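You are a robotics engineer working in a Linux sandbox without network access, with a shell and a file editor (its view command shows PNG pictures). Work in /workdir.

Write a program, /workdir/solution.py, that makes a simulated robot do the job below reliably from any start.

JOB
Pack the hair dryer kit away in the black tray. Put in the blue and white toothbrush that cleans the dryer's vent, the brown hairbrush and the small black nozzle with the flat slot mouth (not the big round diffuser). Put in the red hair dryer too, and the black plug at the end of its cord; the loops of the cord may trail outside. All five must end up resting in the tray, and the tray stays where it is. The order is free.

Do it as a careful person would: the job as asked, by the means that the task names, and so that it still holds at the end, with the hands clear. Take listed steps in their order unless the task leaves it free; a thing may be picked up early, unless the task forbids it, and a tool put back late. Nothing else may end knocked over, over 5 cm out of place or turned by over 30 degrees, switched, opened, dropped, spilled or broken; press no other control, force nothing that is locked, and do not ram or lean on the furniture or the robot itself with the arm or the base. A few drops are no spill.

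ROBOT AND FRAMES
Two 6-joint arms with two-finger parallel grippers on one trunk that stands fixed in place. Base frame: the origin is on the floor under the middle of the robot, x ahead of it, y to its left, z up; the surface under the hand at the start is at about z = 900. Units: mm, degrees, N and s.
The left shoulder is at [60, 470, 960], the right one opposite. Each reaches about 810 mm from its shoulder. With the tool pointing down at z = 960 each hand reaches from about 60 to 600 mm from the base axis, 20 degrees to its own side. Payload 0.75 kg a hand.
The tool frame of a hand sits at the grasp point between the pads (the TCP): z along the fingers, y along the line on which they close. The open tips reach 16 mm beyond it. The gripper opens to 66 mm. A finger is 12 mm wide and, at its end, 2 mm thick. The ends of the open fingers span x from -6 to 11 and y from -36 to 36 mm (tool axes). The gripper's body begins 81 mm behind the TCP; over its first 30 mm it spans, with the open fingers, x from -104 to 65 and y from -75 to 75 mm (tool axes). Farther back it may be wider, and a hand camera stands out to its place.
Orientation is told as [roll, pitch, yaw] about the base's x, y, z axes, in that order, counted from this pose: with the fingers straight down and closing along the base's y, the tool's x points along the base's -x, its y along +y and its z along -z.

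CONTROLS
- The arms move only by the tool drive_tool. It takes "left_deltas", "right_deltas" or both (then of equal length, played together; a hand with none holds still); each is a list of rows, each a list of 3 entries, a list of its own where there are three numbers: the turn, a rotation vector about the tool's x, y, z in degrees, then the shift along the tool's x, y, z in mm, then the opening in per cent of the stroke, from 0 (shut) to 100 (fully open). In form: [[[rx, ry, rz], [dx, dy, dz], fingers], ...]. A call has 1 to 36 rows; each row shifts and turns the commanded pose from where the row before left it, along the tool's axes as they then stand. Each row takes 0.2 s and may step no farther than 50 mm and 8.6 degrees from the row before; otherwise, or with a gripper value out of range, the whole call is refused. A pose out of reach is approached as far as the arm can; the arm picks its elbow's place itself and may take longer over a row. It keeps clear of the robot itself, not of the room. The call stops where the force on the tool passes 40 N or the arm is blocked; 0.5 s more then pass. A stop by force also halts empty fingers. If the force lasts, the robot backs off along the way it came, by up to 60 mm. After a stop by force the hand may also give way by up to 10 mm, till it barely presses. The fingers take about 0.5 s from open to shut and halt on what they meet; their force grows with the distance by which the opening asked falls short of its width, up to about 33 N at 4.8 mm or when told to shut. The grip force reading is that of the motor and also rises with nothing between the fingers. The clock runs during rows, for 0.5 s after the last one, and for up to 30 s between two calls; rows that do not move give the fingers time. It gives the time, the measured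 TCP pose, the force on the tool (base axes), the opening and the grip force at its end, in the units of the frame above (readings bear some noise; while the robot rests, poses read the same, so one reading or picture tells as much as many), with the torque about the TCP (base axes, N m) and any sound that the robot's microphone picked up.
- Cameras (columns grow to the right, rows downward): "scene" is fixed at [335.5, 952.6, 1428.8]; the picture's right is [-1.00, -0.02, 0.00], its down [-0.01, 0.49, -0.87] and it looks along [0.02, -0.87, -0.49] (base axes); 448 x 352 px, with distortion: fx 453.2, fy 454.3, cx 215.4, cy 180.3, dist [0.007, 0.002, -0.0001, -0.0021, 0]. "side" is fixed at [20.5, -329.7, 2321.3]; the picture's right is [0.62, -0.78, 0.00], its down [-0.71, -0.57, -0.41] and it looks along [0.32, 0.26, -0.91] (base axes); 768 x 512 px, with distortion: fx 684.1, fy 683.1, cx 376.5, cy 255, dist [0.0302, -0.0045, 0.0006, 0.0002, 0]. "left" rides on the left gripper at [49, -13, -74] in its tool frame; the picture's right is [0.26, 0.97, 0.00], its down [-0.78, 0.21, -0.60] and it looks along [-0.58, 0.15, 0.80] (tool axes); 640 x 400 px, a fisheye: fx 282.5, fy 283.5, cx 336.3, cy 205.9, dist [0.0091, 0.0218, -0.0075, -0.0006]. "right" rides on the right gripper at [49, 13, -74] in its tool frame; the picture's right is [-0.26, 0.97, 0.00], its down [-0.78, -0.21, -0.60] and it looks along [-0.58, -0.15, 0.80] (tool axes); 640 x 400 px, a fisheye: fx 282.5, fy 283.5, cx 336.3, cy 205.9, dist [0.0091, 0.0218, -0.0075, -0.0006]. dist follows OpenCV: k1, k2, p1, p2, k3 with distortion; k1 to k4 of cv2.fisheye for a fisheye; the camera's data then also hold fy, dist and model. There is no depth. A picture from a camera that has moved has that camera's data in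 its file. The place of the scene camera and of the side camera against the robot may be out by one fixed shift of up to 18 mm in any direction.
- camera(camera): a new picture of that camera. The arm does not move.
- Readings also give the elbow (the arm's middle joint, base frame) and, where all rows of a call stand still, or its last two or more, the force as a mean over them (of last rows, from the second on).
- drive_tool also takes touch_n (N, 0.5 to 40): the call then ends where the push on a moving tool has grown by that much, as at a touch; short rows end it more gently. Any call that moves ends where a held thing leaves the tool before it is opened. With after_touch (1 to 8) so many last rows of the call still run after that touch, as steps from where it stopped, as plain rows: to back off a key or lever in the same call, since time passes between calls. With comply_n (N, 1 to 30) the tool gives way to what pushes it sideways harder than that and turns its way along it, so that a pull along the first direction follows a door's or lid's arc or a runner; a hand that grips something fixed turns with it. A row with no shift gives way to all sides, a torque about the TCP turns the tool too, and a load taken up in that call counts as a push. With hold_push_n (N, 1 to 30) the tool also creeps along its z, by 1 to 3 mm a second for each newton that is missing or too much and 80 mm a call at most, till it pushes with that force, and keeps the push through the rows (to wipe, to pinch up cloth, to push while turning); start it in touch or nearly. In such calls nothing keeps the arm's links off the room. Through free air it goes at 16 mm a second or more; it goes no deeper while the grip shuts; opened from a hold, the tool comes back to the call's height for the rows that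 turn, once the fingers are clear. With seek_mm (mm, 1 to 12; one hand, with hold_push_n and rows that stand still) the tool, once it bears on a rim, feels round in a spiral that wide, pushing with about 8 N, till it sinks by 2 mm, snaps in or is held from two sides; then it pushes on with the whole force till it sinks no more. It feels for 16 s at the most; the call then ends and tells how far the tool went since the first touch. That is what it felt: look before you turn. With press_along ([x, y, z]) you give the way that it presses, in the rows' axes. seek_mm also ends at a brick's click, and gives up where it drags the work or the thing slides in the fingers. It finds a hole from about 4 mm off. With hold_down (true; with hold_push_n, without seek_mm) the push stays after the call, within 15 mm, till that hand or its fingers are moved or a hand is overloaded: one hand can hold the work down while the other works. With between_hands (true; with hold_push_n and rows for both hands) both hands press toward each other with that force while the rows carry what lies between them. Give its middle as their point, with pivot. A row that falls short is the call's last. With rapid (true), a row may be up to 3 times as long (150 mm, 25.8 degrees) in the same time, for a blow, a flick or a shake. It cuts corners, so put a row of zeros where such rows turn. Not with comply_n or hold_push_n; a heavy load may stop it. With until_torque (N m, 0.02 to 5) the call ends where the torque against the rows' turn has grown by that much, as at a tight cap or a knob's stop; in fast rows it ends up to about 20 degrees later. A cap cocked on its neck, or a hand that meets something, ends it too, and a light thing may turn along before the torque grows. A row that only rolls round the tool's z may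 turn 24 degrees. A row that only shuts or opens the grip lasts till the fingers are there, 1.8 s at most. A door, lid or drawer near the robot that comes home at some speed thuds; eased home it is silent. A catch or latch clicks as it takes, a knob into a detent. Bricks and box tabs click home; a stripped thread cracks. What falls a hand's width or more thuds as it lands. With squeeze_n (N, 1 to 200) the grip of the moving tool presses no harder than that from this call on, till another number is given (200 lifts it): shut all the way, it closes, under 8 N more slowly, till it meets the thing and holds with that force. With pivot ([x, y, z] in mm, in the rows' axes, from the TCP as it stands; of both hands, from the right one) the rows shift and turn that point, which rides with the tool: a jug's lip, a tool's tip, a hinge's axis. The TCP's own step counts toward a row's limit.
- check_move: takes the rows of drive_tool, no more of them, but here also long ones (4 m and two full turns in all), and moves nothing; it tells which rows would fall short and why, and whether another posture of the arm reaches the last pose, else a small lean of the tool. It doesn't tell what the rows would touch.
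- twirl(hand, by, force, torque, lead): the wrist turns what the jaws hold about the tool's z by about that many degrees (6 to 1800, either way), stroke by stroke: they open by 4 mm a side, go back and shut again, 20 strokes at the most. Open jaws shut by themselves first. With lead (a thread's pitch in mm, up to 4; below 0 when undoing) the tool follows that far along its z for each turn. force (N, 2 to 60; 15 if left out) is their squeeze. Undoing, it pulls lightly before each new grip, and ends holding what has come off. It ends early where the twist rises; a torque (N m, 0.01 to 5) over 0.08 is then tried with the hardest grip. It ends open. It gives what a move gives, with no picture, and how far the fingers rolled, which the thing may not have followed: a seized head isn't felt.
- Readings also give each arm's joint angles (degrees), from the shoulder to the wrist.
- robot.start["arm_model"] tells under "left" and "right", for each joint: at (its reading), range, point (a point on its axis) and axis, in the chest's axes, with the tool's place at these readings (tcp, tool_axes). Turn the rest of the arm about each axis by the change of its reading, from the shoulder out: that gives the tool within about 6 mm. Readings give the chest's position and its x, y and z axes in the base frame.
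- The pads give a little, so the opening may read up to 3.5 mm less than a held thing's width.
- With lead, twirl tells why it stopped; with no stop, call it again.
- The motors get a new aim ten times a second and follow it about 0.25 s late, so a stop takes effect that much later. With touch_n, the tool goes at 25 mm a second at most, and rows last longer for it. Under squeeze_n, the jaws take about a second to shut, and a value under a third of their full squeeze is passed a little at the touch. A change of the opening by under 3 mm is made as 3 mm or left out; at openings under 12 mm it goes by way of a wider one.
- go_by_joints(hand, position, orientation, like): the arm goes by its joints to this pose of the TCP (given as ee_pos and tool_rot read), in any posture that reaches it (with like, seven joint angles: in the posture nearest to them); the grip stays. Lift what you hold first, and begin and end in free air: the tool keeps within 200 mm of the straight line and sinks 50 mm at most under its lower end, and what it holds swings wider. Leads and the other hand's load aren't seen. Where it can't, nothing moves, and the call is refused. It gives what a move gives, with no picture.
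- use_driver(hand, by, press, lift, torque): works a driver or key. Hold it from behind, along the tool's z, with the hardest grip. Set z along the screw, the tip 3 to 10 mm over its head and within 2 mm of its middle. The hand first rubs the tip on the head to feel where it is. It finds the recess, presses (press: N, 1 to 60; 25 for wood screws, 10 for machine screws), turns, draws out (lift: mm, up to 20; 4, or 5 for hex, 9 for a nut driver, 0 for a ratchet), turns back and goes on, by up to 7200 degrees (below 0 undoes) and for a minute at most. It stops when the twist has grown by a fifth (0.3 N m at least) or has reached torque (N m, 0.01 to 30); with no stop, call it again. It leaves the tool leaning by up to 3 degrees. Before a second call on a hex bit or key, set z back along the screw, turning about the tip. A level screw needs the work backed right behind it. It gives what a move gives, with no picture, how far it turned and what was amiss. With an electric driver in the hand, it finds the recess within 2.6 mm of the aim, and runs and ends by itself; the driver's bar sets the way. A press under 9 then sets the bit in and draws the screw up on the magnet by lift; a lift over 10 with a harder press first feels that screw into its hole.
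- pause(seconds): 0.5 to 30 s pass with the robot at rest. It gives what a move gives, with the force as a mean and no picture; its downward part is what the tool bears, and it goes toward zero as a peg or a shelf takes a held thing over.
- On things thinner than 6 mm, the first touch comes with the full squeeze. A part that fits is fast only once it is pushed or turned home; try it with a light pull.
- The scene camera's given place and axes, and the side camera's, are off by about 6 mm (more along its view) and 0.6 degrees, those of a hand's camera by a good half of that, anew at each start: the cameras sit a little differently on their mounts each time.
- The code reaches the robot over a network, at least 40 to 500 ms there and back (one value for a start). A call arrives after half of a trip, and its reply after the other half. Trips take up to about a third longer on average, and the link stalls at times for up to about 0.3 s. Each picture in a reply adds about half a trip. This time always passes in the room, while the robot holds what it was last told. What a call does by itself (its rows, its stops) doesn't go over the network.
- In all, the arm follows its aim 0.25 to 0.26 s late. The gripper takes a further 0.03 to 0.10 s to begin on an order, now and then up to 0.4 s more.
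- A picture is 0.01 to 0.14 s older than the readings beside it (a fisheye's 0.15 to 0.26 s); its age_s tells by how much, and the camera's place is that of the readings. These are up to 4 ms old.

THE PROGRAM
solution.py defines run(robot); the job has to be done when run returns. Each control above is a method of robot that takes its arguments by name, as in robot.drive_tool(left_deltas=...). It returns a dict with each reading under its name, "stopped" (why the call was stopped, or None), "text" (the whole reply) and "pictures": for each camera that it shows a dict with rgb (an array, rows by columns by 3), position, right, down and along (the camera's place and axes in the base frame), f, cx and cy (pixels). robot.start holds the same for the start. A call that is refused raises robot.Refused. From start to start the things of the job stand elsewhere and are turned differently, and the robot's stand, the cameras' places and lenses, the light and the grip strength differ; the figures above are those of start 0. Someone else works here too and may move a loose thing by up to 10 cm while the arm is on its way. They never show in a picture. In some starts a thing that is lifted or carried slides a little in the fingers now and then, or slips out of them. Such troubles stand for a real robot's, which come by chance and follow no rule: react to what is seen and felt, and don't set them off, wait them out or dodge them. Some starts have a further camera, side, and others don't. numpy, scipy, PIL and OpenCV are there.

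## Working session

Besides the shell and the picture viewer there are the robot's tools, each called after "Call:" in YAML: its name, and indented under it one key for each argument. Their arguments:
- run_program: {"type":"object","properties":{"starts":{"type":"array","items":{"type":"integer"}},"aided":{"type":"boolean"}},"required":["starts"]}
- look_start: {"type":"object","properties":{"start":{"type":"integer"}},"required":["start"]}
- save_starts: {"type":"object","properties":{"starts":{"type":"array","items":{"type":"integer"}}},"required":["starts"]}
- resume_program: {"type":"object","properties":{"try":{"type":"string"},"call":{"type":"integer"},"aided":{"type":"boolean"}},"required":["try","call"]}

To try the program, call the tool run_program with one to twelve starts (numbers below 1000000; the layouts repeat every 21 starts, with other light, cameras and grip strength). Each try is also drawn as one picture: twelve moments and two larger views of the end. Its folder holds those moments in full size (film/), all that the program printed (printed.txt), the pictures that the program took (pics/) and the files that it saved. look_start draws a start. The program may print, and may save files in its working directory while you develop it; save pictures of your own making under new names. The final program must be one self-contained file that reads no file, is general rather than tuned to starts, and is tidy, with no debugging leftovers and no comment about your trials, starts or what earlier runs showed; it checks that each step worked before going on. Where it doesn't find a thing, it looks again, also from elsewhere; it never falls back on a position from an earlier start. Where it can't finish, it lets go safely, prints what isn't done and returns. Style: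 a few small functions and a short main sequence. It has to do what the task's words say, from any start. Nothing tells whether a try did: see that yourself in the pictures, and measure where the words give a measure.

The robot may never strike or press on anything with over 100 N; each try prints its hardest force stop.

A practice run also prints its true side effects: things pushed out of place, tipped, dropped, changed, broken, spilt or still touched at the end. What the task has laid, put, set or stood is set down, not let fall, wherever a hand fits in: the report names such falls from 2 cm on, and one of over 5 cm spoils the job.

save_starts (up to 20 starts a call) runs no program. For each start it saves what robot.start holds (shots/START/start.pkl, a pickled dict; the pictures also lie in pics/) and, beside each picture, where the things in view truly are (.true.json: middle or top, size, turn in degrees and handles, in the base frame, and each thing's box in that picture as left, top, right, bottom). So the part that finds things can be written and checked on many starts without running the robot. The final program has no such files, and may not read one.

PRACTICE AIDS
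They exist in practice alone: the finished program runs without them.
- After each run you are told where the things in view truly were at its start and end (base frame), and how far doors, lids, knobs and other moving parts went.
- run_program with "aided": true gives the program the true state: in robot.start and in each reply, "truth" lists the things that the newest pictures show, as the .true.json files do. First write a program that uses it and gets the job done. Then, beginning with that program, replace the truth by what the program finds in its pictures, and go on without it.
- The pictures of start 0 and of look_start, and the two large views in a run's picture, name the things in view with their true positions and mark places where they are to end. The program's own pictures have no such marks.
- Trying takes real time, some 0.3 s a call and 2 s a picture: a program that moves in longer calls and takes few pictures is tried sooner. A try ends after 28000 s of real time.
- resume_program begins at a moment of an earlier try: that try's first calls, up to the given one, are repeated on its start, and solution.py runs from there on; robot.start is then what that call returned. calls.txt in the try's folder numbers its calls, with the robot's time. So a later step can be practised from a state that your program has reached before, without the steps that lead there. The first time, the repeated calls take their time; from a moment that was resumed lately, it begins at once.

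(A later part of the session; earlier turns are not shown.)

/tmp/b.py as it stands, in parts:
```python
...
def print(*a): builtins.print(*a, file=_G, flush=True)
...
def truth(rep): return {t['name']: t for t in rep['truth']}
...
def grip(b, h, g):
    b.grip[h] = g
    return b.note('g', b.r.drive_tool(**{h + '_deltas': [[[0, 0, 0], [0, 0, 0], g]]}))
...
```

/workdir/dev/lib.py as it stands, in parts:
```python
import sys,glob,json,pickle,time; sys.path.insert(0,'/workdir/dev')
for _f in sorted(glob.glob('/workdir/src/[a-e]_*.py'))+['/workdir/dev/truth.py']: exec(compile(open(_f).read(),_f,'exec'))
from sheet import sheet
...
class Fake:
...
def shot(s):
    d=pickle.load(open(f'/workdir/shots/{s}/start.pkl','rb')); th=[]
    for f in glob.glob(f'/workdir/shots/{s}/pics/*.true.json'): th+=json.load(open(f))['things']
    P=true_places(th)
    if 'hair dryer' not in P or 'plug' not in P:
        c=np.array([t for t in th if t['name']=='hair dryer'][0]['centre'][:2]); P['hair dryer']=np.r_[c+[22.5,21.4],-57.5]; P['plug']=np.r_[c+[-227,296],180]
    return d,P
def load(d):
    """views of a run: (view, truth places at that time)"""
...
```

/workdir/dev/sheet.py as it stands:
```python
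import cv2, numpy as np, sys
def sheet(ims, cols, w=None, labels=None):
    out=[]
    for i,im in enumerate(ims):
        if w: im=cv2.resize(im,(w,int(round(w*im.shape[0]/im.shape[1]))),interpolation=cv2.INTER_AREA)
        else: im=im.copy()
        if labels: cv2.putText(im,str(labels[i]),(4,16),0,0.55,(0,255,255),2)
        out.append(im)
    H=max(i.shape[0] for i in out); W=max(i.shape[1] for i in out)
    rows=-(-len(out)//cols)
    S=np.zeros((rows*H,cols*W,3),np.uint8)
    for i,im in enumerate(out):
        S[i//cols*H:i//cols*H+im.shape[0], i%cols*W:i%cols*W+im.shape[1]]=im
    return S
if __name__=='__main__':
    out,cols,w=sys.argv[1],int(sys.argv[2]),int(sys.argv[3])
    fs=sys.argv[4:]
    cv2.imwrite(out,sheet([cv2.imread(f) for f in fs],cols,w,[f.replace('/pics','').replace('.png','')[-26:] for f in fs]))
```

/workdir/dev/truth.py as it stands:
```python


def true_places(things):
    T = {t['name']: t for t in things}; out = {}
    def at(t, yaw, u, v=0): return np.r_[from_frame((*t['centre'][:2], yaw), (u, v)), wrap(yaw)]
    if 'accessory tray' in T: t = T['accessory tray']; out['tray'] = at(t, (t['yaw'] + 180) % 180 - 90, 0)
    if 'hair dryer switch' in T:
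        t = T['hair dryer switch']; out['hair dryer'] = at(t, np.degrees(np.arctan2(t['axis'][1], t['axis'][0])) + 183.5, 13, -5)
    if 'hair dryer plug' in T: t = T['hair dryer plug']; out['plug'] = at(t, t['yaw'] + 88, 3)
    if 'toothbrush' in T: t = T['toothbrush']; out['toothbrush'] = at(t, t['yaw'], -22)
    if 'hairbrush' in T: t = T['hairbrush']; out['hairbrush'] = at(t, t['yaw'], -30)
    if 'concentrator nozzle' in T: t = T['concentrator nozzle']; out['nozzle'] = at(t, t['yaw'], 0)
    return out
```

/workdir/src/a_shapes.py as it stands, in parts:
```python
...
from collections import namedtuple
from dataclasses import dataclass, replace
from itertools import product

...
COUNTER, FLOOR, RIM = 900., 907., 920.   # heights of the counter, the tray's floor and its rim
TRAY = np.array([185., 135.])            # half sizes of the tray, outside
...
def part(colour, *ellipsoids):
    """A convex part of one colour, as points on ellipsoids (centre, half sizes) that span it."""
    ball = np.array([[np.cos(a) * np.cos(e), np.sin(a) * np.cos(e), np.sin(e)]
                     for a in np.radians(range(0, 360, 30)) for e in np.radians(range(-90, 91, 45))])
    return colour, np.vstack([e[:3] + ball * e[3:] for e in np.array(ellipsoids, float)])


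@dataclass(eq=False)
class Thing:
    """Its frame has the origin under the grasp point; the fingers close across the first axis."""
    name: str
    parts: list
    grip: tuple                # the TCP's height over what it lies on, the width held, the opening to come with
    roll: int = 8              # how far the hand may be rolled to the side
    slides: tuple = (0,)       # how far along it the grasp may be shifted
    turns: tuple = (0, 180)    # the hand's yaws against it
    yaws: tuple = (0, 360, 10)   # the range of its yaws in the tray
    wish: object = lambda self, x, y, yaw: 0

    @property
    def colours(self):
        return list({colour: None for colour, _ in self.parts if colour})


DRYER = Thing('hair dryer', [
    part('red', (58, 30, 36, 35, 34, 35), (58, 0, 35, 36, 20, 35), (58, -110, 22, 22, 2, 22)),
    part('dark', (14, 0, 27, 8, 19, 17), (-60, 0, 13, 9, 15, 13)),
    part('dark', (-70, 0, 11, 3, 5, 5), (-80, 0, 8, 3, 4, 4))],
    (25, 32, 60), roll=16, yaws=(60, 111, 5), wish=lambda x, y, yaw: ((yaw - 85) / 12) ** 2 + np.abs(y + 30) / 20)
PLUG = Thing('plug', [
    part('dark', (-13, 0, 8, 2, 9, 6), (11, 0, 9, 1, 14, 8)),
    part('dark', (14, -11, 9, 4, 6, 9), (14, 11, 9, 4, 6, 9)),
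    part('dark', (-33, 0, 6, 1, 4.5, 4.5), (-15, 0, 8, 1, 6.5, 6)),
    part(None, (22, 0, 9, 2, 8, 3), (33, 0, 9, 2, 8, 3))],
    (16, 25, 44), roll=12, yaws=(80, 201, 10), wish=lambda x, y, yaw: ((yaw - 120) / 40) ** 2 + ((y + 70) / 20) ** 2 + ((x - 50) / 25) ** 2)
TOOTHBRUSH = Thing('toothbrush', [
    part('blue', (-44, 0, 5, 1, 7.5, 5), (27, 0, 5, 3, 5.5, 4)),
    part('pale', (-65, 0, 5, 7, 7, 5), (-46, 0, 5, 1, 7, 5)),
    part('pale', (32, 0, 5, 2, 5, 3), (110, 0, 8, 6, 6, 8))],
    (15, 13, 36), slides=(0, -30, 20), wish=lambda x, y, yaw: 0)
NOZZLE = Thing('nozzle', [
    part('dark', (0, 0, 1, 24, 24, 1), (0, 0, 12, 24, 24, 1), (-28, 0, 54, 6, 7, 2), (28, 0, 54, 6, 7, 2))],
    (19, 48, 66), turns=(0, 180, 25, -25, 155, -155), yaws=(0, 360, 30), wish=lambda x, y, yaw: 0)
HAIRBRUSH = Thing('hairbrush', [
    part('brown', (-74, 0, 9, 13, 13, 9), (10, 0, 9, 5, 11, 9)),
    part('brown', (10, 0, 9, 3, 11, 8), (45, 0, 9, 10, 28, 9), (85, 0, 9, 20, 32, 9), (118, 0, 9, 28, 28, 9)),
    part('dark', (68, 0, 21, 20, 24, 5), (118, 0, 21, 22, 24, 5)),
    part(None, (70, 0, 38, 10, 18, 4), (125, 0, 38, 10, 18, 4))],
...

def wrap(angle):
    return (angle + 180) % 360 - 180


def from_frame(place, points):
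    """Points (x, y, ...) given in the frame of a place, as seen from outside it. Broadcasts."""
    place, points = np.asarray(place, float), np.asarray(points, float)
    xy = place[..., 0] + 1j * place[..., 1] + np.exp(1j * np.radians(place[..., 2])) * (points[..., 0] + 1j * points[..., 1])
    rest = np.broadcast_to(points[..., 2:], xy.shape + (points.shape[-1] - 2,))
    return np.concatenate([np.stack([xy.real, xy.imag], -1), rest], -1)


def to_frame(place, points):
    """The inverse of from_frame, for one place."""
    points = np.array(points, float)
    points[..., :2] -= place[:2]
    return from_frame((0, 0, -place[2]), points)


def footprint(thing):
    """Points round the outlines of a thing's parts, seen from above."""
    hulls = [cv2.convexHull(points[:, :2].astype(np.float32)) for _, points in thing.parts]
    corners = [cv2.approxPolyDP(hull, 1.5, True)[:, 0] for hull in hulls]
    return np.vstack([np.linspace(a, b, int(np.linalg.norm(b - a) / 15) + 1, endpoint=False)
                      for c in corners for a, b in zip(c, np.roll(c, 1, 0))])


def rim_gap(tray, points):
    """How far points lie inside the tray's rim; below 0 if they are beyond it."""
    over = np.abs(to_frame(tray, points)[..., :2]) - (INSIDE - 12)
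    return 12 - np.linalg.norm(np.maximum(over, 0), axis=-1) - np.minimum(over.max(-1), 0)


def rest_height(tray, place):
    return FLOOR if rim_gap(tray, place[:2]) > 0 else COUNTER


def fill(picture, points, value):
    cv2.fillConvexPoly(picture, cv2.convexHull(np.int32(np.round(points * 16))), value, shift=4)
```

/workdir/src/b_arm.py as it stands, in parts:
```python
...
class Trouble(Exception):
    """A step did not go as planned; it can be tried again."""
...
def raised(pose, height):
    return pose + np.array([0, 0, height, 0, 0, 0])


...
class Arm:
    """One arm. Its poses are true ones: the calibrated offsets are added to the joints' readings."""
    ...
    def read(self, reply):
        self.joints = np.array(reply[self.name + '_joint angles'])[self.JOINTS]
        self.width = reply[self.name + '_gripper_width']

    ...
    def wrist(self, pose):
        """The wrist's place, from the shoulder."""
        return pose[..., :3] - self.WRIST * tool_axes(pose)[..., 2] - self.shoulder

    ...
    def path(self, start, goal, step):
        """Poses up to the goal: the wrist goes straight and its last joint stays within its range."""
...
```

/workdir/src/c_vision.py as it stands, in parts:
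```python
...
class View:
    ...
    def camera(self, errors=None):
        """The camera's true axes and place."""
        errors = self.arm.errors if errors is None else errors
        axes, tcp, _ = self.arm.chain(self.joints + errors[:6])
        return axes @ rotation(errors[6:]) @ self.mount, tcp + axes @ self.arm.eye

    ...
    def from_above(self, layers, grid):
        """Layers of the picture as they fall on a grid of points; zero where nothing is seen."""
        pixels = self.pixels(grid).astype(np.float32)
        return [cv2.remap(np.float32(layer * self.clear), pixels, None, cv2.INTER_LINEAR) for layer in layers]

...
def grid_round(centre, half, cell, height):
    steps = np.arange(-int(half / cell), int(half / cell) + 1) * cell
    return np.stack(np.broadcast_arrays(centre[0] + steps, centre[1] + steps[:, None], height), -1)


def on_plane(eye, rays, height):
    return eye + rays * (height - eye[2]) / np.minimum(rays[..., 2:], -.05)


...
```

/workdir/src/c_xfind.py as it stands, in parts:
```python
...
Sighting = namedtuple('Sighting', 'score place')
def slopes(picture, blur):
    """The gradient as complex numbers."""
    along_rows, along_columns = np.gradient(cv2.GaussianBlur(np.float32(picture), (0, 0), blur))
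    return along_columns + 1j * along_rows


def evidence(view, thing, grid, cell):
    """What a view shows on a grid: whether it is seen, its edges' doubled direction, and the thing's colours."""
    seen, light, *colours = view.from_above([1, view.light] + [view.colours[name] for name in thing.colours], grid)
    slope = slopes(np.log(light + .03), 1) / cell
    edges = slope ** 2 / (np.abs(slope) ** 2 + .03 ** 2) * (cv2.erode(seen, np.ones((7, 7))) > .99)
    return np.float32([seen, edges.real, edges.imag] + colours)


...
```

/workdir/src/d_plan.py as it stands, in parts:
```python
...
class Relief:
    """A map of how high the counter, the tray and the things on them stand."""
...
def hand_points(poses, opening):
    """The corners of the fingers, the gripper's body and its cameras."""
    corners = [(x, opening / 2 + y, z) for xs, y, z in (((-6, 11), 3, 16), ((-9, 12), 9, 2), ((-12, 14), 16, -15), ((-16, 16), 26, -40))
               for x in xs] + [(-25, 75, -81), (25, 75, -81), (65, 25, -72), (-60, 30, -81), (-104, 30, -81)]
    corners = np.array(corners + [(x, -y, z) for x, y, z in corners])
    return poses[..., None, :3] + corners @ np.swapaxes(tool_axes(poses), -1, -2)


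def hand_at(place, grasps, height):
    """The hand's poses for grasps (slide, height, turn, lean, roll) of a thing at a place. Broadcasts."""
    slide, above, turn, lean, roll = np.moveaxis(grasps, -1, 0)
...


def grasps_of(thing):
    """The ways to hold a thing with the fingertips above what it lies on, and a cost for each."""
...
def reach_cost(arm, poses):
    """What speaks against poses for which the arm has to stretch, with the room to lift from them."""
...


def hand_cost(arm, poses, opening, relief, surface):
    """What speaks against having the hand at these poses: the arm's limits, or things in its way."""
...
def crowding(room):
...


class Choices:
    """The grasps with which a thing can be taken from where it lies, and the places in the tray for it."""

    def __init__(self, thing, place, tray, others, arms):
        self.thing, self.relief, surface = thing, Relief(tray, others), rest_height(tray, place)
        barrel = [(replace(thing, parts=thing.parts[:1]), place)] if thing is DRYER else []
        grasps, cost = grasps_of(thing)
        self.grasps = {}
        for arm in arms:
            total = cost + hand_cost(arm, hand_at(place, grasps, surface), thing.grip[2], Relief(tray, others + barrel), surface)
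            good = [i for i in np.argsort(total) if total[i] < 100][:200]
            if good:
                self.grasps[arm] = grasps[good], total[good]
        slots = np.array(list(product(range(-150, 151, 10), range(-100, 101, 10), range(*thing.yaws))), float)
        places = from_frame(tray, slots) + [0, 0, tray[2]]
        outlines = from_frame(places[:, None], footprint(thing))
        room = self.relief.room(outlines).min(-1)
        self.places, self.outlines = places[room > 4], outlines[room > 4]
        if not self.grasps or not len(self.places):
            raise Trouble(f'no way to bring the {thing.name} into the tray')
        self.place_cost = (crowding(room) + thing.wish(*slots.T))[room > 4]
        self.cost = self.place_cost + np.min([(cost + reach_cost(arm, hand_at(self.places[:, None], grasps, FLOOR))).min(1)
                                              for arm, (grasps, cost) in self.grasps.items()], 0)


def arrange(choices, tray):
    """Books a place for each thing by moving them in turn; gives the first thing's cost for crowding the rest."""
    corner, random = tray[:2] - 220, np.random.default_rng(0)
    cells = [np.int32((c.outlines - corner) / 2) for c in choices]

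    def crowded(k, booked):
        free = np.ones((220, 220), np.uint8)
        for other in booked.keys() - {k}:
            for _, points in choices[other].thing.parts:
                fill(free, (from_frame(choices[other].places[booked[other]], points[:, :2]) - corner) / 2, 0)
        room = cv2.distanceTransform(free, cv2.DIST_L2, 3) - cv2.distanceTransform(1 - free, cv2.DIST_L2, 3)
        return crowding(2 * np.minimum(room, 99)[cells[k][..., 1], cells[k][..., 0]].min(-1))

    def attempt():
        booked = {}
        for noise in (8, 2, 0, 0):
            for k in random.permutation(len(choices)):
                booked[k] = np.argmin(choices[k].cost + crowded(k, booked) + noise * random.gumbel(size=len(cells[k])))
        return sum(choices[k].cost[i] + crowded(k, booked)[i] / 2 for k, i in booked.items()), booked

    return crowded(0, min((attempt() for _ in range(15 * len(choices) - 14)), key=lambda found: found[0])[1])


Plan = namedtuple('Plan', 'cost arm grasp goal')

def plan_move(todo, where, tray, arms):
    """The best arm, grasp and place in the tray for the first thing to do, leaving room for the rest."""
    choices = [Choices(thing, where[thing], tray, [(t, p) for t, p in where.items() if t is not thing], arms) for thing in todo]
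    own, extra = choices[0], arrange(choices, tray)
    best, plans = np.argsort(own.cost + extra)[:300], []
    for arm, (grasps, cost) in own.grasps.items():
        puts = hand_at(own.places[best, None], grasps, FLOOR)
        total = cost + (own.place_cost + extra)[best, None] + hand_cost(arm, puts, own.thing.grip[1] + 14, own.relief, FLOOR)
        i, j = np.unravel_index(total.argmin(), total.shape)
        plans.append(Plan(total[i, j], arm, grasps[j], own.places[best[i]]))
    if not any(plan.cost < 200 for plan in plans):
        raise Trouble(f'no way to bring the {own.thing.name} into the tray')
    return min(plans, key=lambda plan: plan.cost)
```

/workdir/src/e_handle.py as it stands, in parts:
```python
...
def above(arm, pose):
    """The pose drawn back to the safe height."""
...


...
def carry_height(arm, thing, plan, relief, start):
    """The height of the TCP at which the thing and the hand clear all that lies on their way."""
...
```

```bash
cd /workdir; ls runs/008_start2; grep -v "take\|bring" runs/008_start2/trace.txt | cut -c1-420; cat dev/p1.py; python - <<'E'
import sys; sys.path.insert(0,'/workdir/dev')
from lib import *
for s in range(21):
    d,P=shot(s); th=[]
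    for f in glob.glob(f'/workdir/shots/{s}/pics/*.true.json'): th+=json.load(open(f))['things']
    box=[t for t in th if 'outlet' in t['name'] or 'socket' in t['name']]
    print(s,'tray',P['tray'][:2],'plug local',to_frame(P['tray'],P['plug'][:2]),'dryer',P['hair dryer'],'hb',P.get('hairbrush'),'tb',P.get('toothbrush'),'nz',P.get('nozzle'),box[0]['centre'] if box else None)
E
```

```text
calls.txt
film
film.png
log.pkl
pics
printed.txt
solution.py
trace.txt
  TRUE side [('toothbrush', [544.0, 228.0, 908.0], 3.0, 0), ('hairbrush', [488.0, 430.0, 920.0], -56.0, 3), ('concentrator nozzle', [342.0, 232.0, 928.0], -19.0, 0), ('hair dryer plug', [376.0, -140.0, 909.0], 92.0, 93), ('hair dryer', [600.0, -436.0, 921.0], 130.0, 98)]
  TRUE right [('toothbrush', [544.0, 228.0, 908.0], 3.0, 0), ('hairbrush', [488.0, 430.0, 920.0], -56.0, 3), ('concentrator nozzle', [342.0, 232.0, 928.0], -19.0, 0), ('hair dryer plug', [376.0, -140.0, 909.0], 92.0, 93), ('hair dryer', [600.0, -436.0, 921.0], 130.0, 98)]
hair dryer right 9.2 at [ 622.8 -414.6  -57.3] grasp [ 0.  23.6  0.  30.  -4. ] goal [490.   0.  70.] [ 20. -30.  70.]
  TRUE right [('toothbrush', [544.0, 228.0, 908.0], 3.0, 0), ('hairbrush', [488.0, 430.0, 920.0], -56.0, 3), ('concentrator nozzle', [342.0, 232.0, 928.0], -19.0, 0), ('hair dryer plug', [376.0, -140.0, 909.0], 92.0, 93), ('hair dryer', [600.0, -436.0, 921.0], 130.0, 98)]
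   width 35.6
   height 39.1
  TRUE right [('toothbrush', [544.0, 228.0, 908.0], 3.0, 0), ('hairbrush', [488.0, 430.0, 920.0], -56.0, 3), ('concentrator nozzle', [342.0, 232.0, 928.0], -19.0, 0), ('hair dryer plug', [367.0, -137.0, 908.0], 108.0, 93), ('hair dryer', [524.0, -2.0, 930.0], -104.0, 98)]
  TRUE right [('toothbrush', [544.0, 228.0, 908.0], 3.0, 0), ('hairbrush', [488.0, 430.0, 920.0], -56.0, 3), ('concentrator nozzle', [342.0, 232.0, 928.0], -19.0, 0), ('hair dryer plug', [367.0, -137.0, 908.0], 108.0, 93), ('hair dryer', [524.0, -2.0, 930.0], -104.0, 98)]
  TRUE side [('toothbrush', [544.0, 228.0, 908.0], 3.0, 0), ('hairbrush', [488.0, 430.0, 920.0], -56.0, 3), ('concentrator nozzle', [342.0, 232.0, 928.0], -19.0, 0), ('hair dryer plug', [367.0, -137.0, 908.0], 108.0, 93), ('hair dryer', [524.0, -2.0, 930.0], -104.0, 98)]
plug right 14.6 at [ 364.1 -137.8 -164. ] grasp [  0.   23.3 180.  -25.   12. ] goal [410. -20.  80.] [-60. -50.  80.]
  TRUE right [('toothbrush', [544.0, 228.0, 908.0], 3.0, 0), ('hairbrush', [488.0, 430.0, 920.0], -56.0, 3), ('concentrator nozzle', [342.0, 232.0, 928.0], -19.0, 0), ('hair dryer plug', [367.0, -137.0, 908.0], 108.0, 93), ('hair dryer', [524.0, -2.0, 930.0], -104.0, 98)]
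   width 31.3
   height 36.6
  TRUE right [('toothbrush', [544.0, 228.0, 908.0], 3.0, 0), ('hairbrush', [488.0, 430.0, 920.0], -56.0, 3), ('concentrator nozzle', [342.0, 232.0, 928.0], -19.0, 0), ('hair dryer plug', [400.0, -18.0, 916.0], 28.0, 87), ('hair dryer', [521.0, -9.0, 930.0], -105.0, 98)]
  TRUE side [('toothbrush', [544.0, 228.0, 908.0], 3.0, 0), ('hairbrush', [488.0, 430.0, 920.0], -56.0, 3), ('concentrator nozzle', [342.0, 232.0, 928.0], -19.0, 0), ('hair dryer plug', [400.0, -18.0, 916.0], 28.0, 87), ('hair dryer', [521.0, -9.0, 930.0], -105.0, 98)]
hairbrush left 10.2 at [471.2 454.9 -56. ] grasp [  0.  18. 180.   0.   0.] goal [339.  60. 270.] [-130.   30.  270.]
  TRUE left [('toothbrush', [544.0, 228.0, 908.0], 3.0, 0), ('hairbrush', [488.0, 430.0, 920.0], -56.0, 3), ('concentrator nozzle', [342.0, 232.0, 928.0], -19.0, 0), ('hair dryer plug', [400.0, -18.0, 916.0], 28.0, 87), ('hair dryer', [521.0, -9.0, 930.0], -105.0, 98)]
   width 23.0
   height 75.0
  TRUE left [('toothbrush', [544.0, 228.0, 908.0], 3.0, 0), ('hairbrush', [347.0, 39.0, 924.0], -91.0, 3), ('concentrator nozzle', [342.0, 232.0, 928.0], -19.0, 0), ('hair dryer plug', [400.0, -18.0, 916.0], 29.0, 87), ('hair dryer', [521.0, -9.0, 930.0], -105.0, 98)]
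  TRUE side [('toothbrush', [544.0, 228.0, 908.0], 3.0, 0), ('hairbrush', [347.0, 39.0, 924.0], -91.0, 3), ('concentrator nozzle', [342.0, 232.0, 928.0], -19.0, 0), ('hair dryer plug', [400.0, -18.0, 916.0], 29.0, 87), ('hair dryer', [521.0, -9.0, 930.0], -105.0, 98)]
toothbrush left 9.3 at [522.  226.8   3. ] grasp [-30.   17.8   0.    0.    8. ] goal [459. 130.   0.] [-10. 100.   0.]
  TRUE left [('toothbrush', [544.0, 228.0, 908.0], 3.0, 0), ('hairbrush', [347.0, 39.0, 924.0], -91.0, 3), ('concentrator nozzle', [342.0, 232.0, 928.0], -19.0, 0), ('hair dryer plug', [400.0, -18.0, 916.0], 29.0, 87), ('hair dryer', [521.0, -9.0, 930.0], -105.0, 98)]
   width 13.8
   height 38.0
  TRUE left [('toothbrush', [484.0, 137.0, 912.0], -4.0, 0), ('hairbrush', [347.0, 39.0, 924.0], -91.0, 3), ('concentrator nozzle', [342.0, 232.0, 928.0], -19.0, 0), ('hair dryer plug', [400.0, -18.0, 916.0], 29.0, 87), ('hair dryer', [521.0, -9.0, 930.0], -105.0, 98)]
  TRUE side [('toothbrush', [484.0, 137.0, 912.0], -4.0, 0), ('hairbrush', [347.0, 39.0, 924.0], -91.0, 3), ('concentrator nozzle', [342.0, 232.0, 928.0], -19.0, 0), ('hair dryer plug', [400.0, -18.0, 916.0], 29.0, 87), ('hair dryer', [521.0, -9.0, 930.0], -105.0, 98)]
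nozzle left 2.5 at [342. 232. -19.] grasp [  0.   22.1 180.   10.   -4. ] goal [409.  90. 210.] [-60.  60. 210.]
  TRUE left [('toothbrush', [484.0, 137.0, 912.0], -4.0, 0), ('hairbrush', [347.0, 39.0, 924.0], -91.0, 3), ('concentrator nozzle', [342.0, 232.0, 928.0], -19.0, 0), ('hair dryer plug', [400.0, -18.0, 916.0], 29.0, 87), ('hair dryer', [521.0, -9.0, 930.0], -105.0, 98)]
   width 47.0
   height 44.2
  TRUE left [('toothbrush', [486.0, 136.0, 912.0], -4.0, 0), ('hairbrush', [348.0, 39.0, 924.0], -91.0, 3), ('concentrator nozzle', [415.0, 98.0, 932.0], -143.0, 0), ('hair dryer plug', [401.0, -19.0, 916.0], 28.0, 87), ('hair dryer', [522.0, -10.0, 930.0], -105.0, 98)]
  TRUE side [('toothbrush', [486.0, 136.0, 912.0], -4.0, 0), ('hairbrush', [348.0, 39.0, 924.0], -91.0, 3), ('concentrator nozzle', [415.0, 98.0, 932.0], -143.0, 0), ('hair dryer plug', [401.0, -19.0, 916.0], 28.0, 87), ('hair dryer', [522.0, -10.0, 930.0], -105.0, 98)]
  TRUE side [('toothbrush', [486.0, 136.0, 912.0], -4.0, 0), ('hairbrush', [348.0, 39.0, 924.0], -91.0, 3), ('concentrator nozzle', [415.0, 98.0, 932.0], -143.0, 0), ('hair dryer plug', [401.0, -19.0, 916.0], 28.0, 87), ('hair dryer', [522.0, -10.0, 930.0], -105.0, 98)]
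  TRUE left [('toothbrush', [486.0, 136.0, 912.0], -4.0, 0), ('hairbrush', [348.0, 39.0, 924.0], -91.0, 3), ('concentrator nozzle', [415.0, 98.0, 932.0], -143.0, 0), ('hair dryer plug', [401.0, -19.0, 916.0], 28.0, 87), ('hair dryer', [522.0, -10.0, 930.0], -105.0, 98)]
  TRUE left [('toothbrush', [486.0, 136.0, 912.0], -4.0, 0), ('hairbrush', [348.0, 39.0, 924.0], -91.0, 3), ('concentrator nozzle', [415.0, 98.0, 932.0], -143.0, 0), ('hair dryer plug', [401.0, -19.0, 916.0], 28.0, 87), ('hair dryer', [522.0, -10.0, 930.0], -105.0, 98)]
  TRUE left [('toothbrush', [486.0, 136.0, 912.0], -4.0, 0), ('hairbrush', [348.0, 39.0, 924.0], -91.0, 3), ('concentrator nozzle', [415.0, 98.0, 932.0], -143.0, 0), ('hair dryer plug', [401.0, -19.0, 916.0], 28.0, 87), ('hair dryer', [522.0, -10.0, 930.0], -105.0, 98)]
from lib import *
from multiprocessing import Pool
ORDER=[DRYER,PLUG,HAIRBRUSH,TOOTHBRUSH,NOZZLE]
def one(s):
    d,P=shot(s); arms=[Arm(Fake(d),n) for n in('left','right')]; tray=P['tray']; txt=f'{s} tray {tray}\n'; hands=[]
    where={t:P[t.name] for t in ORDER}
    for k,t in enumerate(ORDER):
        others=[(o,where[o]) for o in ORDER if o is not t]
        t0=time.time()
        try: p=plan_move(ORDER[k:],where,tray,arms)
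        except Trouble as e: txt+=f'   {e}\n'; continue
        room=Relief(tray,others).room(from_frame(p.goal,footprint(t))).min()
        pick,put=hand_at(where[t],p.grasp,COUNTER),hand_at(p.goal,p.grasp,FLOOR)
        txt+=f'   {t.name[:6]:6s} {p.arm.name[0]} c{p.cost:4.0f} {to_frame(tray,p.goal).round(0)} room {room:.0f} g {p.grasp[[0,2,3,4]]} str {np.linalg.norm(p.arm.wrist(raised(pick,35))):.0f} {np.linalg.norm(p.arm.wrist(raised(put,35))):.0f} t{time.time()-t0:.0f}\n'
        where[t]=p.goal; hands.append(put)
        if t is DRYER: where[PLUG]=where[PLUG]+[-60,0,20]
    h=Relief(tray,where.items()).heights; c=((tray[:2]-Relief.CORNER)/2).astype(int)
    im=cv2.applyColorMap(np.uint8((h-895)*3),cv2.COLORMAP_TURBO)
    for q in hands:
        for u in (hand_points(q,30)[[0,1,13,14],:2]-Relief.CORNER)/2: cv2.circle(im,tuple(map(int,u)),1,(255,255,255),-1)
    return txt,im[c[1]-80:c[1]+80,c[0]-105:c[0]+105][::-1]
if __name__=='__main__':
    q=np.array([1,2,3,40,25,-12.]); print(abs(tool_axes(q)-Rotation.from_euler('yxz',[-25,-12,40],degrees=True).as_matrix()@DOWN).max())
    ss=list(map(int,sys.argv[1:])) or range(21)
    R=Pool(2).map(one,ss); print(''.join(r[0] for r in R)); cv2.imwrite('/workdir/v/a.png',sheet([r[1] for r in R],5,315,list(ss)))
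0 tray [470. 130.] plug local [ -97. -170.] dryer [ 622.8 -314.6  -57.3] hb [312.7 446.2 -12. ] tb [529.1 336.8 -18. ] nz [ 373.  330. -122.] None
1 tray [470.  80.] plug local [ -97. -170.] dryer [ 622.8 -364.6  -57.3] hb [444.7 510.6 -36. ] tb [524.9 271.1 -16. ] nz [364. 280. 154.] None
2 tray [470.  30.] plug local [ -97. -170.] dryer [ 622.5 -414.6  -57.5] hb [471.2 454.9 -56. ] tb [522.  226.8   3. ] nz [342. 232. -19.] None
3 tray [470.  30.] plug local [ -97. -170.] dryer [ 622.5 -414.6  -57.5] hb [342.8 373.5  29. ] tb [577.6 340.7 -81. ] nz [ 340.  236. -151.] [646.0, 595.0, 1017.0]
4 tray [567.  79.] plug local [-146.9 -166.5] dryer [ 672.5 -364.6  -57.5] hb [ 509.3  526.8 -106. ] tb [555.4 270.   27. ] nz [419. 275.   0.] [696.0, 645.0, 1017.0]
5 tray [520.  80.] plug local [ -97. -170.] dryer [ 672.5 -364.6  -57.5] hb [476.5 476.9 152. ] tb [577.2 277.8  19. ] nz [ 393.  263. -174.] None
6 tray [520. 130.] plug local [ -97. -170.] dryer [ 672.5 -314.6  -57.5] hb [458. 468. 150.] tb [563.9 346.1 -16. ] nz [372. 344.   4.] None
7 tray [470.  30.] plug local [ -97. -170.] dryer [ 622.5 -414.6  -57.5] hb [ 570.4  391.2 -156. ] tb [536.2 242.9   8. ] nz [ 293.  341. -118.] None
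8 tray [520. 130.] plug local [ -97. -170.] dryer [ 672.5 -314.6  -57.5] hb [593.6 523.  -93. ] tb [544.3 297.6   9. ] nz [ 372.  342. -166.] None
9 tray [520.  80.] plug local [ -97. -170.] dryer [ 672.5 -364.6  -57.5] hb [549.1 409.4   5. ] tb [ 678.8  280.1 -172. ] nz [404. 272. 103.] None
10 tray [520.  80.] plug local [ -97. -170.] dryer [ 672.5 -364.6  -57.5] hb [360.2 411.4  46. ] tb [653.  263.6 163. ] nz [484. 272. 120.] [696.0, 645.0, 1017.0]
11 tray [447. 137.] plug local [ -27.1 -176.6] dryer [ 672.5 -314.6  -57.5] hb [369.4 464.3  23. ] tb [609.4 324.2 -11. ] nz [444. 331. -83.] None
12 tray [520. 130.] plug local [ -97. -170.] dryer [ 672.5 -314.6  -57.5] hb [499.9 583.  -53. ] tb [566.4 354.8  11. ] nz [369. 315. 178.] None
13 tray [520.  80.] plug local [ -97. -170.] dryer [ 672.5 -364.6  -57.5] hb [550.1 471.3 -51. ] tb [563.9 265.2 162. ] nz [406. 372. -71.] [696.0, 645.0, 1017.0]
14 tray [470.  30.] plug local [ -97. -170.] dryer [ 622.5 -414.6  -57.5] hb [ 489.9  476.4 -122. ] tb [494.4 237.2 -11. ] nz [292. 235. -85.] [646.0, 595.0, 1017.0]
15 tray [520. 130.] plug local [ -97. -170.] dryer [ 672.5 -314.6  -57.5] hb [490.8 487.5  29. ] tb [626.7 309.7  14. ] nz [ 344.  317. -138.] None
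16 tray [470.  30.] plug local [ -97. -170.] dryer [ 622.5 -414.6  -57.5] hb [499.8 408.8 -68. ] tb [503.8 212.3 173. ] nz [ 279.  234. -109.] [646.0, 595.0, 1017.0]
17 tray [520.  80.] plug local [ -97. -170.] dryer [ 672.5 -364.6  -57.5] hb [518.1 439.1  -4. ] tb [ 637.8  294.6 -154. ] nz [410. 303.  -7.] [696.0, 645.0, 1017.0]
18 tray [470. 130.] plug local [ -97. -170.] dryer [ 622.5 -314.6  -57.5] hb [402.7 504.8 103. ] tb [636.  322.8 177. ] nz [277. 421. 139.] None
19 tray [470.  30.] plug local [ -97. -170.] dryer [ 622.5 -414.6  -57.5] hb [391.6 393.2  19. ] tb [ 535.1  280.1 -164. ] nz [ 292.  237. -157.] None
20 tray [448. 129.] plug local [ -72.  -170.3] dryer [ 622.5 -314.6  -57.5] hb [441.7 493.9 -39. ] tb [560.8 313.8 161. ] nz [294. 344. -60.] None
```

```bash
cd /workdir; python - <<'E'
p='src/a_shapes.py'; s=open(p).read()
a=s.index("@dataclass(eq=False)"); b=s.index("def wrap(")
s=s[:a]+'''@dataclass(eq=False)
class Thing:
    """Its frame has the origin under the grasp point; the fingers close across the first axis."""
    name: str
    parts: list
    grip: tuple                  # the TCP's height over what it lies on, the width held, the opening to come with
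    enough: float                # the score from which a sighting of it counts
    roll: int = 8                # how far the hand may be rolled to the side
    slides: tuple = (0,)         # how far along it the grasp may be shifted
    turns: tuple = (0, 180)      # the hand's yaws against it
    yaws: tuple = (0, 360, 10)   # the range of its yaws in the tray

    @property
    def colours(self):
        return list({colour: None for colour, _ in self.parts if colour})


DRYER = Thing('hair dryer', [
    part('red', (58, 30, 36, 35, 34, 35), (58, 0, 35, 36, 20, 35), (58, -110, 22, 22, 2, 22)),
    part('dark', (14, 0, 27, 8, 19, 17), (-60, 0, 13, 9, 15, 13)),
    part('dark', (-70, 0, 11, 3, 5, 5), (-80, 0, 8, 3, 4, 4))],
    (25, 32, 60), .33, roll=16, yaws=(60, 111, 5))
PLUG = Thing('plug', [
    part('dark', (-10, 0, 8, 2, 9, 6), (14, 0, 9, 1, 14, 8)),
    part('dark', (17, -11, 9, 4, 6, 9), (17, 11, 9, 4, 6, 9)),
    part('dark', (-30, 0, 6, 1, 4.5, 4.5), (-12, 0, 8, 1, 6.5, 6)),
    part(None, (25, 0, 9, 2, 8, 3), (36, 0, 9, 2, 8, 3))],
    (16, 24, 38), .62, roll=12, yaws=(60, 211, 10))
HAIRBRUSH = Thing('hairbrush', [
    part('brown', (-74, 0, 9, 13, 13, 9), (10, 0, 9, 5, 11, 9)),
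    part('brown', (10, 0, 9, 3, 11, 8), (45, 0, 9, 10, 28, 9), (85, 0, 9, 20, 32, 9), (118, 0, 9, 28, 28, 9)),
    part('dark', (68, 0, 21, 20, 24, 5), (118, 0, 21, 22, 24, 5)),
    part(None, (70, 0, 38, 10, 18, 4), (125, 0, 38, 10, 18, 4))],
    (18, 22, 48), .38, slides=(0, -20, -40))
TOOTHBRUSH = Thing('toothbrush', [
    part('blue', (-44, 0, 5, 1, 7.5, 5), (27, 0, 5, 3, 5.5, 4)),
    part('pale', (-65, 0, 5, 7, 7, 5), (-46, 0, 5, 1, 7, 5)),
    part('pale', (32, 0, 5, 2, 5, 3), (110, 0, 8, 6, 6, 8))],
    (15, 13, 36), .35, slides=(0, 20, -25, -50))
NOZZLE = Thing('nozzle', [
    part('dark', (0, 0, 1, 24, 24, 1), (0, 0, 12, 24, 24, 1), (-27, 0, 54, 6, 7, 2), (27, 0, 54, 6, 7, 2))],
    (19, 48, 66), .47, turns=(0, 180, 25, -25, 155, -155), yaws=(0, 360, 30))
KIT = [DRYER, PLUG, HAIRBRUSH, TOOTHBRUSH, NOZZLE]   # in the order of packing: the dryer's cord would drag the plug


'''+s[b:]
s=s.replace("def footprint(thing):","@cache\ndef footprint(thing):").replace("from itertools import product","from functools import cache\nfrom itertools import product")
open(p,'w').write(s)

p='dev/truth.py'; s=open(p).read()
s=s.replace("at(t, t['yaw'] + 88, 3)","at(t, t['yaw'] + 88, 0)"); open(p,'w').write(s)

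p='src/c_xfind.py'; s=open(p).read()
a=s.index("def evidence(")
s=s[:a]+'''def evidence(view, thing, tray, grid, cell):
    """What a view shows on a grid: whether it is seen, its edges' doubled direction, and the thing's colours."""
    seen, light, *colours = view.from_above([1, view.light] + [view.colours[name] for name in thing.colours], grid)
    slope = slopes(np.log(light + .03), 1) / cell
    edges = slope ** 2 / (np.abs(slope) ** 2 + .03 ** 2) * (cv2.erode(seen, np.ones((7, 7))) > .99)
    return np.float32([seen, edges.real, edges.imag] + colours)


def pattern(thing, place, surface, eye, cell, reach):
    """The weights for the layers of evidence, for a thing as it is seen from the eye."""
    labels, size = np.zeros((2 * reach + 1,) * 2, np.uint8), 2 * int(7 / cell) + 1
    for colour, points in thing.parts:
        shadow = on_plane(eye, from_frame(place, points) + [0, 0, surface] - eye, surface + 10)
        fill(labels, (shadow[:, :2] - place[:2]) / cell + reach, 1 + thing.colours.index(colour) if colour else 255)
    areas = [np.uint8(labels == 1 + k) for k in range(len(thing.colours))]
    rings = [cv2.dilate(area, np.ones((size, size))) * (labels == 0) for area in areas]
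    edges = sum(slope ** 2 / (np.abs(slope) + 1e-6) for slope in (slopes(area, .7) for area in areas))
    edges *= cv2.dilate(np.uint8(labels == 255), np.ones((3, 3))) == 0
    edges *= .4 / np.abs(edges).sum()
    if thing.colours == ['dark'] and surface == FLOOR:   # black on black shows by its outline alone
        return np.float32([edges.real, edges.imag]) * 3
    return np.float32([edges.real, edges.imag] + [
        weight * (area / (area.sum() + 1) - ring / (ring.sum() + 1)) for weight, area, ring in zip((.3, .07), areas, rings)])


def visible(view, centre):
    return view.from_above([1], grid_round(centre, 40, 5, FLOOR))[0].mean()


def best_views(views, centre):
    """The few views that show the surroundings of a point best."""
    worth = [visible(view, centre) / np.sum((view.camera()[1] - np.r_[centre[:2], FLOOR]) ** 2) for view in views]
    return [views[k] for k in np.argsort(worth)[::-1][:3] if worth[k] >= .4 * max(worth)]


def rank(sighting):
    return -sighting.score


def match(thing, views, tray, surface, centre, half, cell, yaws):
    """Sightings of a thing on a surface within half of the centre, the best first.

    Over a wide area the views are merged into one from far above."""
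    reach = int((np.linalg.norm(footprint(thing), axis=1).max() + 45) / cell)
    grid = grid_round(centre, half + reach * cell, cell, surface + 10)
    shown = [(view.camera()[1], evidence(view, thing, tray, grid, cell)) for view in views]
    count = max(sum(visible(view, centre) for view in views), .7)
    if half > 150:
        total = sum(layers / np.sum((grid - eye) ** 2 / 400 ** 2, -1) ** 3 for eye, layers in shown)
        shown = [(np.r_[centre[:2], 1e5], np.float32(total / (total[0] + .02)))]
    scores = [sum(cv2.matchTemplate(layer, weights, cv2.TM_CCORR) for eye, layers in shown for layer, weights in zip(
        layers[1:], pattern(thing, np.r_[centre[:2], yaw], surface, eye, cell, reach))) for yaw in yaws]
    grid, turn = grid[reach:-reach, reach:-reach], np.argmax(scores, 0)
    best = np.max(scores, 0) / count - 2 * (rim_gap(tray, grid) * (1 if surface == FLOOR else -1) < 0)
    peaks = zip(*np.nonzero(best == cv2.dilate(best, np.ones((int(80 / cell),) * 2))))
    return sorted((Sighting(best[at], np.r_[grid[at][:2], wrap(yaws[turn[at]])]) for at in peaks), key=rank)


def locate(thing, views, tray, centre, half):
    """Sightings of a thing within half of the centre: in the tray and outside, and either way round."""
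    views, gap = best_views(views, centre), rim_gap(tray, centre[:2])
    for surface in [FLOOR] * (gap > -half).item() + [COUNTER] * (gap < half).item():
        best = partial(match, thing, views, tray, surface)
        first = best(centre, half, 3, range(0, 360, 10))[0].place
        for place in first, best(first, 24, 3, first[2] + np.arange(170, 191, 10))[0].place:
            place = best(place, 6, 1.5, place[2] + np.arange(-8, 9, 4))[0].place
            yield best(place, 2, 1, place[2] + np.arange(-2, 3, 2))[0]


def search(thing, views, tray, others):
    """Sightings of a thing at the likeliest places within reach."""
    for surface, centre, half in (COUNTER, (480, 0), 700), (FLOOR, tray, 190):
        seeds = match(thing, views, tray, surface, centre, half, 4, range(0, 360, 10))
        for seed in [seed for seed in seeds[:8] if not mistaken(thing, seed.place, others)][:3]:
            yield from locate(thing, views, tray, seed.place, 30)


def mistaken(thing, place, others):
    """Whether a black thing would lie where another thing is known to be."""
    return thing.colours == ['dark'] and any(
        cv2.pointPolygonTest(cv2.convexHull(np.float32(points[:, :2])), to_frame(lying, place[:2]), True) > -6
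        for other, lying in others for _, points in other.parts)
'''
s=s.replace("def evidence(view, thing, tray, grid, cell)","def evidence(view, thing, grid, cell)").replace("evidence(view, thing, tray, grid, cell)","evidence(view, thing, grid, cell)")
open(p,'w').write(s)
p='src/a_shapes.py'; s=open(p).read(); s=s.replace("import cache","import cache, partial"); open(p,'w').write(s)

p='src/d_plan.py'; s=open(p).read()
a=s.index("class Choices:")
s=s[:a]+'''def wish(thing, slots, tray, where):
    """What speaks against places in the tray's frame: the cord is to lead out over the right rim, uncrossed."""
    x, y, yaw = slots.T
    if thing is DRYER:
        plug = to_frame(tray, where[PLUG])[0] if PLUG in where else -TRAY[0]
        return ((yaw - 85) / 12) ** 2 + np.abs(y + 30) / 20 + (np.maximum(min(plug, -40) + 75 - x, 0) / 12) ** 2
    if thing is PLUG:
        return ((yaw - 130) / 25) ** 2 + ((y + 65) / 15) ** 2 + ((x + 110) / 35) ** 2
    return 0


class Choices:
    """The grasps with which a thing can be taken from where it lies, and the places in the tray for it."""

    def __init__(self, thing, where, tray, arms, overhang=False):
        place, others = where[thing], [(other, lying) for other, lying in where.items() if other is not thing]
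        self.thing, self.relief, surface = thing, Relief(tray, others), rest_height(tray, place)
        around = Relief(tray, others + [(replace(thing, parts=thing.parts[:1]), place)]) if thing is DRYER else self.relief
        grasps, cost = grasps_of(thing)
        self.grasps = {}
        for arm in arms:
            total = cost + hand_cost(arm, hand_at(place, grasps, surface), thing.grip[2], around, surface)
            good = [i for i in np.argsort(total) if total[i] < 1e3][:200]
            if good:
                self.grasps[arm] = grasps[good], total[good]
        slots = np.array(list(product(range(-150, 151, 10), range(-100, 101, 10), range(*thing.yaws))), float)
        places, outline = from_frame(tray, slots) + [0, 0, tray[2]], footprint(thing)
        outline = outline[outline[:, 0] > -12] if overhang else outline
        room = self.relief.room(from_frame(places[:, None], outline)).min(-1)
        fingers = np.array([[0, 1], [0, -1]]) * (thing.grip[1] / 2 + 12)
        self.places = places[room > 3]
        self.outlines = from_frame(self.places[:, None], np.r_[outline, fingers])
        if not self.grasps or not len(self.places):
            raise Trouble(f'no way to bring the {thing.name} into the tray')
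        self.place_cost = (crowding(room) + wish(thing, slots, tray, where))[room > 3]
        self.cost = self.place_cost + np.min([(cost + reach_cost(arm, hand_at(self.places[:, None], grasps, FLOOR))).min(1)
                                              for arm, (grasps, cost) in self.grasps.items()], 0)


'''+s[s.index("def arrange("):s.index("def plan_move(")]+'''def plan_move(todo, where, tray, arms, overhang=False):
    """The best arm, grasp and place in the tray for the first thing to do, leaving room for the rest.

    If no arm can take the dryer all the way, it is first laid over the rim, where the other arm reaches it."""
    own, rest = Choices(todo[0], where, tray, arms, overhang), []
    for thing in todo[1:]:
        with suppress(Trouble):
            rest.append(Choices(thing, where, tray, arms))
    extra, plans = arrange([own] + rest, tray), []
    best = np.argsort(own.cost + extra)[:300]
    for arm, (grasps, cost) in own.grasps.items():
        puts = hand_at(own.places[best, None], grasps, FLOOR)
        total = cost + (own.place_cost + extra)[best, None] + hand_cost(arm, puts, own.thing.grip[1] + 14, own.relief, FLOOR)
        i, j = np.unravel_index(total.argmin(), total.shape)
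        plans.append(Plan(total[i, j], arm, grasps[j], own.places[best[i]]))
    plan = min(plans, key=lambda plan: plan.cost)
    if own.thing is DRYER and plan.cost > 45 and not overhang and rim_gap(tray, where[DRYER][:2]) < -50:
        return plan_move(todo[:1], where, tray, arms, overhang=True)
    if plan.cost > 1e3:
        raise Trouble(f'no way to bring the {own.thing.name} into the tray')
    return plan
'''
open(p,'w').write(s)
p='src/a_shapes.py'; s=open(p).read(); s=s.replace("from dataclasses","from contextlib import suppress\nfrom dataclasses"); open(p,'w').write(s)
E
cat > dev/p1.py <<'E'
from lib import *
from multiprocessing import Pool
def one(s):
    d,P=shot(s); arms=[Arm(Fake(d),n) for n in('left','right')]; tray=P['tray']; txt=f'{s} tray {tray}\n'; hands=[]
    where={t:P[t.name] for t in KIT}; todo=list(KIT)
    while todo:
        t=todo[0]
        others=[(o,where[o]) for o in KIT if o is not t]
        t0=time.time()
        try: p=plan_move(todo,where,tray,arms)
        except Trouble as e: txt+=f'   {e}\n'; todo.pop(0); continue
        rel=Relief(tray,others); room=rel.room(from_frame(p.goal,footprint(t))).min()
        pick,put=hand_at(where[t],p.grasp,rest_height(tray,where[t])),hand_at(p.goal,p.grasp,FLOOR)
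        h=carry_height(p.arm,t,p,rel,pick)-pick[2]
        txt+=f'   {t.name[:6]:6s} {p.arm.name[0]} c{p.cost:4.0f} {to_frame(tray,p.goal).round(0)} room {room:.0f} g {p.grasp[[0,2,3,4]]} str {np.linalg.norm(p.arm.wrist(raised(pick,35))):.0f} {np.linalg.norm(p.arm.wrist(raised(put,35))):.0f} h{h:.0f} t{time.time()-t0:.0f}\n'.replace('. ',' ').replace('.]',']')
        where[t]=p.goal; hands.append(put)
        if rim_gap(tray,from_frame(p.goal,footprint(t))).min()>-5: todo.pop(0)
        if len(hands)>8: break
    h=Relief(tray,where.items()).heights; c=((tray[:2]-Relief.CORNER)/2).astype(int)
    im=cv2.applyColorMap(np.uint8((h-895)*3),cv2.COLORMAP_TURBO)
    for q in hands:
        for u in (hand_points(q,30)[[0,1,13,14],:2]-Relief.CORNER)/2: cv2.circle(im,tuple(map(int,u)),1,(255,255,255),-1)
    return txt,im[c[1]-80:c[1]+80,c[0]-105:c[0]+105][::-1]
if __name__=='__main__':
    ss=list(map(int,sys.argv[1:])) or range(21)
    R=Pool(2).map(one,ss); print(''.join(r[0] for r in R)); cv2.imwrite('/workdir/v/a.png',sheet([r[1] for r in R],5,315,list(ss)))
E
sed -i '/^KIT=/d' dev/lib.py; cd dev; export OMP_NUM_THREADS=1; time python p1.py 0 2 4 5 6 9 11 12 18 20
```

```text
0 tray [470. 130.   0.]
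   hair d r c  26 [-40 -40  60] room 14 g [ 0  0 35  4] str 573 583 h38 t6
   plug   r c  10 [-130  -70  120] room 22 g [  0   0  15 -12] str 567 572 h47 t2
   hairbr l c  12 [ 20  90 350] room 10 g [ 0  0  0 -4] str 321 532 h74 t1
   toothb l c  13 [  40 -100    0] room 18 g [-25   0  20  -8] str 436 578 h96 t0
   nozzle l c   0 [-120   70  330] room 26 g [0 0 0 0] str 394 444 h38 t0
2 tray [470.  30.   0.]
   hair d r c  10 [ 20 -30  70] room 18 g [ 0  0 30 -4] str 566 570 h38 t6
   plug   r c   5 [-130  -70  120] room 22 g [0 0 0 0] str 494 550 h38 t2
   hairbr l c   6 [-110   30  300] room 12 g [0 0 0 0] str 455 546 h96 t1
   toothb l c  19 [ 40 100   0] room 18 g [20  0 10 -8] str 531 571 h38 t0
   nozzle l c   3 [-70  80 330] room 19 g [  0 180  -5  -8] str 413 528 h38 t0
4 tray [567.  79.   1.]
   hair d r c  35 [-70 -40  61] room 12 g [ 0  0 35 12] str 577 593 h38 t6
   plug   r c  32 [-140  -50   71] room 22 g [  0   0  20 -12] str 579 573 h48 t2
   hairbr l c  31 [ 20  70 341] room 18 g [ 0  0 25 -8] str 544 560 h38 t1
   toothb l c  28 [ 50 100 351] room 7 g [ 0  0 30  0] str 503 560 h44 t0
   nozzle l c   4 [-120   80  181] room 20 g [  0 180  10   8] str 470 530 h96 t0
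5 tray [520.  80.   0.]
   hair d r c  33 [-20 -40  60] room 14 g [ 0  0 35 12] str 577 595 h38 t6
   plug   r c  16 [-100  -70  110] room 23 g [  0 180 -15  12] str 567 572 h38 t2
   hairbr l c  16 [-10  90 350] room 10 g [-40   0  10   4] str 526 520 h96 t1
   toothb l c   7 [-150   10  270] room 18 g [  0 180   0   8] str 567 545 h74 t1
   nozzle l c   6 [-100   20  240] room 20 g [  0 155   5  -8] str 418 527 h43 t1
6 tray [520. 130.   0.]
   hair d r c  34 [-50 -90  65] room 0 g [ 0  0 35 16] str 584 583 h38 t6
   hair d l c  12 [-20 -30  70] room 18 g [  0 180   5  16] str 573 555 h31 t3
   plug   l c  20 [-100  -60  130] room 24 g [  0 180  25  -8] str 586 491 h38 t2
   hairbr l c  97 [-30  90   0] room 4 g [-40   0  10   0] str 502 478 h96 t1
   toothb l c   9 [-150   40  270] room 14 g [ 0  0  0 -8] str 555 493 h96 t0
   nozzle l c   5 [-100   20  150] room 14 g [  0 180   5   0] str 402 506 h61 t0
9 tray [520.  80.   0.]
   hair d r c  33 [-20 -40  60] room 14 g [ 0  0 35 12] str 577 595 h38 t6
   plug   r c  16 [-100  -70  110] room 23 g [  0 180 -15  12] str 567 572 h38 t2
   hairbr l c  16 [-10  90 350] room 10 g [-40   0  10   4] str 466 520 h96 t1
   toothb l c  12 [-150  -20   90] room 18 g [ 20 180  25  -8] str 570 489 h96 t0
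   nozzle l c   4 [-100   20  120] room 20 g [   0 -155    0    0] str 442 554 h43 t0
11 tray [447. 137.   1.]
   hair d r c  32 [ 10 -90  66] room 0 g [ 0  0 35 16] str 584 582 h38 t6
   hair d l c   8 [ 40 -20  91] room 22 g [  0   0   0 -16] str 567 551 h31 t3
   plug   r c  10 [-120  -80  141] room 22 g [  0   0   0 -12] str 565 584 h38 t2
   hairbr l c   4 [-110   20  301] room 16 g [0 0 0 0] str 365 464 h96 t1
   toothb l c  22 [ 80 100 181] room 18 g [-50   0  -5   8] str 571 572 h96 t0
   nozzle l c   2 [-70  70 181] room 18 g [  0 180   0   0] str 452 458 h62 t0
12 tray [520. 130.   0.]
   hair d r c  34 [-50 -90  65] room 0 g [ 0  0 35 16] str 584 584 h38 t6
   hair d l c  12 [-20 -30  70] room 18 g [  0 180   5  16] str 573 555 h31 t3
   plug   l c  20 [-100  -60  130] room 24 g [  0 180  25  -8] str 586 491 h38 t2
   hairbr l c  97 [-30  90   0] room 4 g [-40   0  10   0] str 472 478 h96 t1
   toothb l c   9 [-150   40  270] room 14 g [  0 180   0   8] str 544 493 h74 t0
   nozzle l c   7 [-100   20  330] room 14 g [ 0  0 10 -4] str 429 488 h60 t0
18 tray [470. 130.   0.]
   hair d r c  26 [-40 -40  60] room 14 g [ 0  0 35  4] str 573 583 h38 t6
   plug   r c   9 [-130  -70  120] room 22 g [  0   0  15 -12] str 566 572 h41 t2
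   hairbr l c  12 [ 20  90 350] room 10 g [ 0  0  0 -4] str 384 532 h38 t1
   toothb l c  26 [-100   80  350] room 4 g [  0 180  15   8] str 581 479 h96 t0
   nozzle l c   0 [-120   20  150] room 21 g [  0 180   0   0] str 295 476 h38 t0
20 tray [448. 129.  -1.]
   hair d r c  24 [-10 -40  59] room 14 g [ 0  0 35  4] str 573 586 h38 t6
   plug   l c  11 [-100  -60  119] room 28 g [  0 180  25  -8] str 564 451 h48 t2
   hairbr l c  16 [  0  90 349] room 10 g [-40   0  10   4] str 374 448 h96 t1
   toothb l c   7 [-150  -10   89] room 18 g [  0 180   0  -8] str 560 481 h96 t0
   nozzle l c   0 [-90  40  29] room 26 g [0 0 5 0] str 317 464 h43 t0

real	1m0.729s
user	1m32.673s
sys	0m7.120s
```

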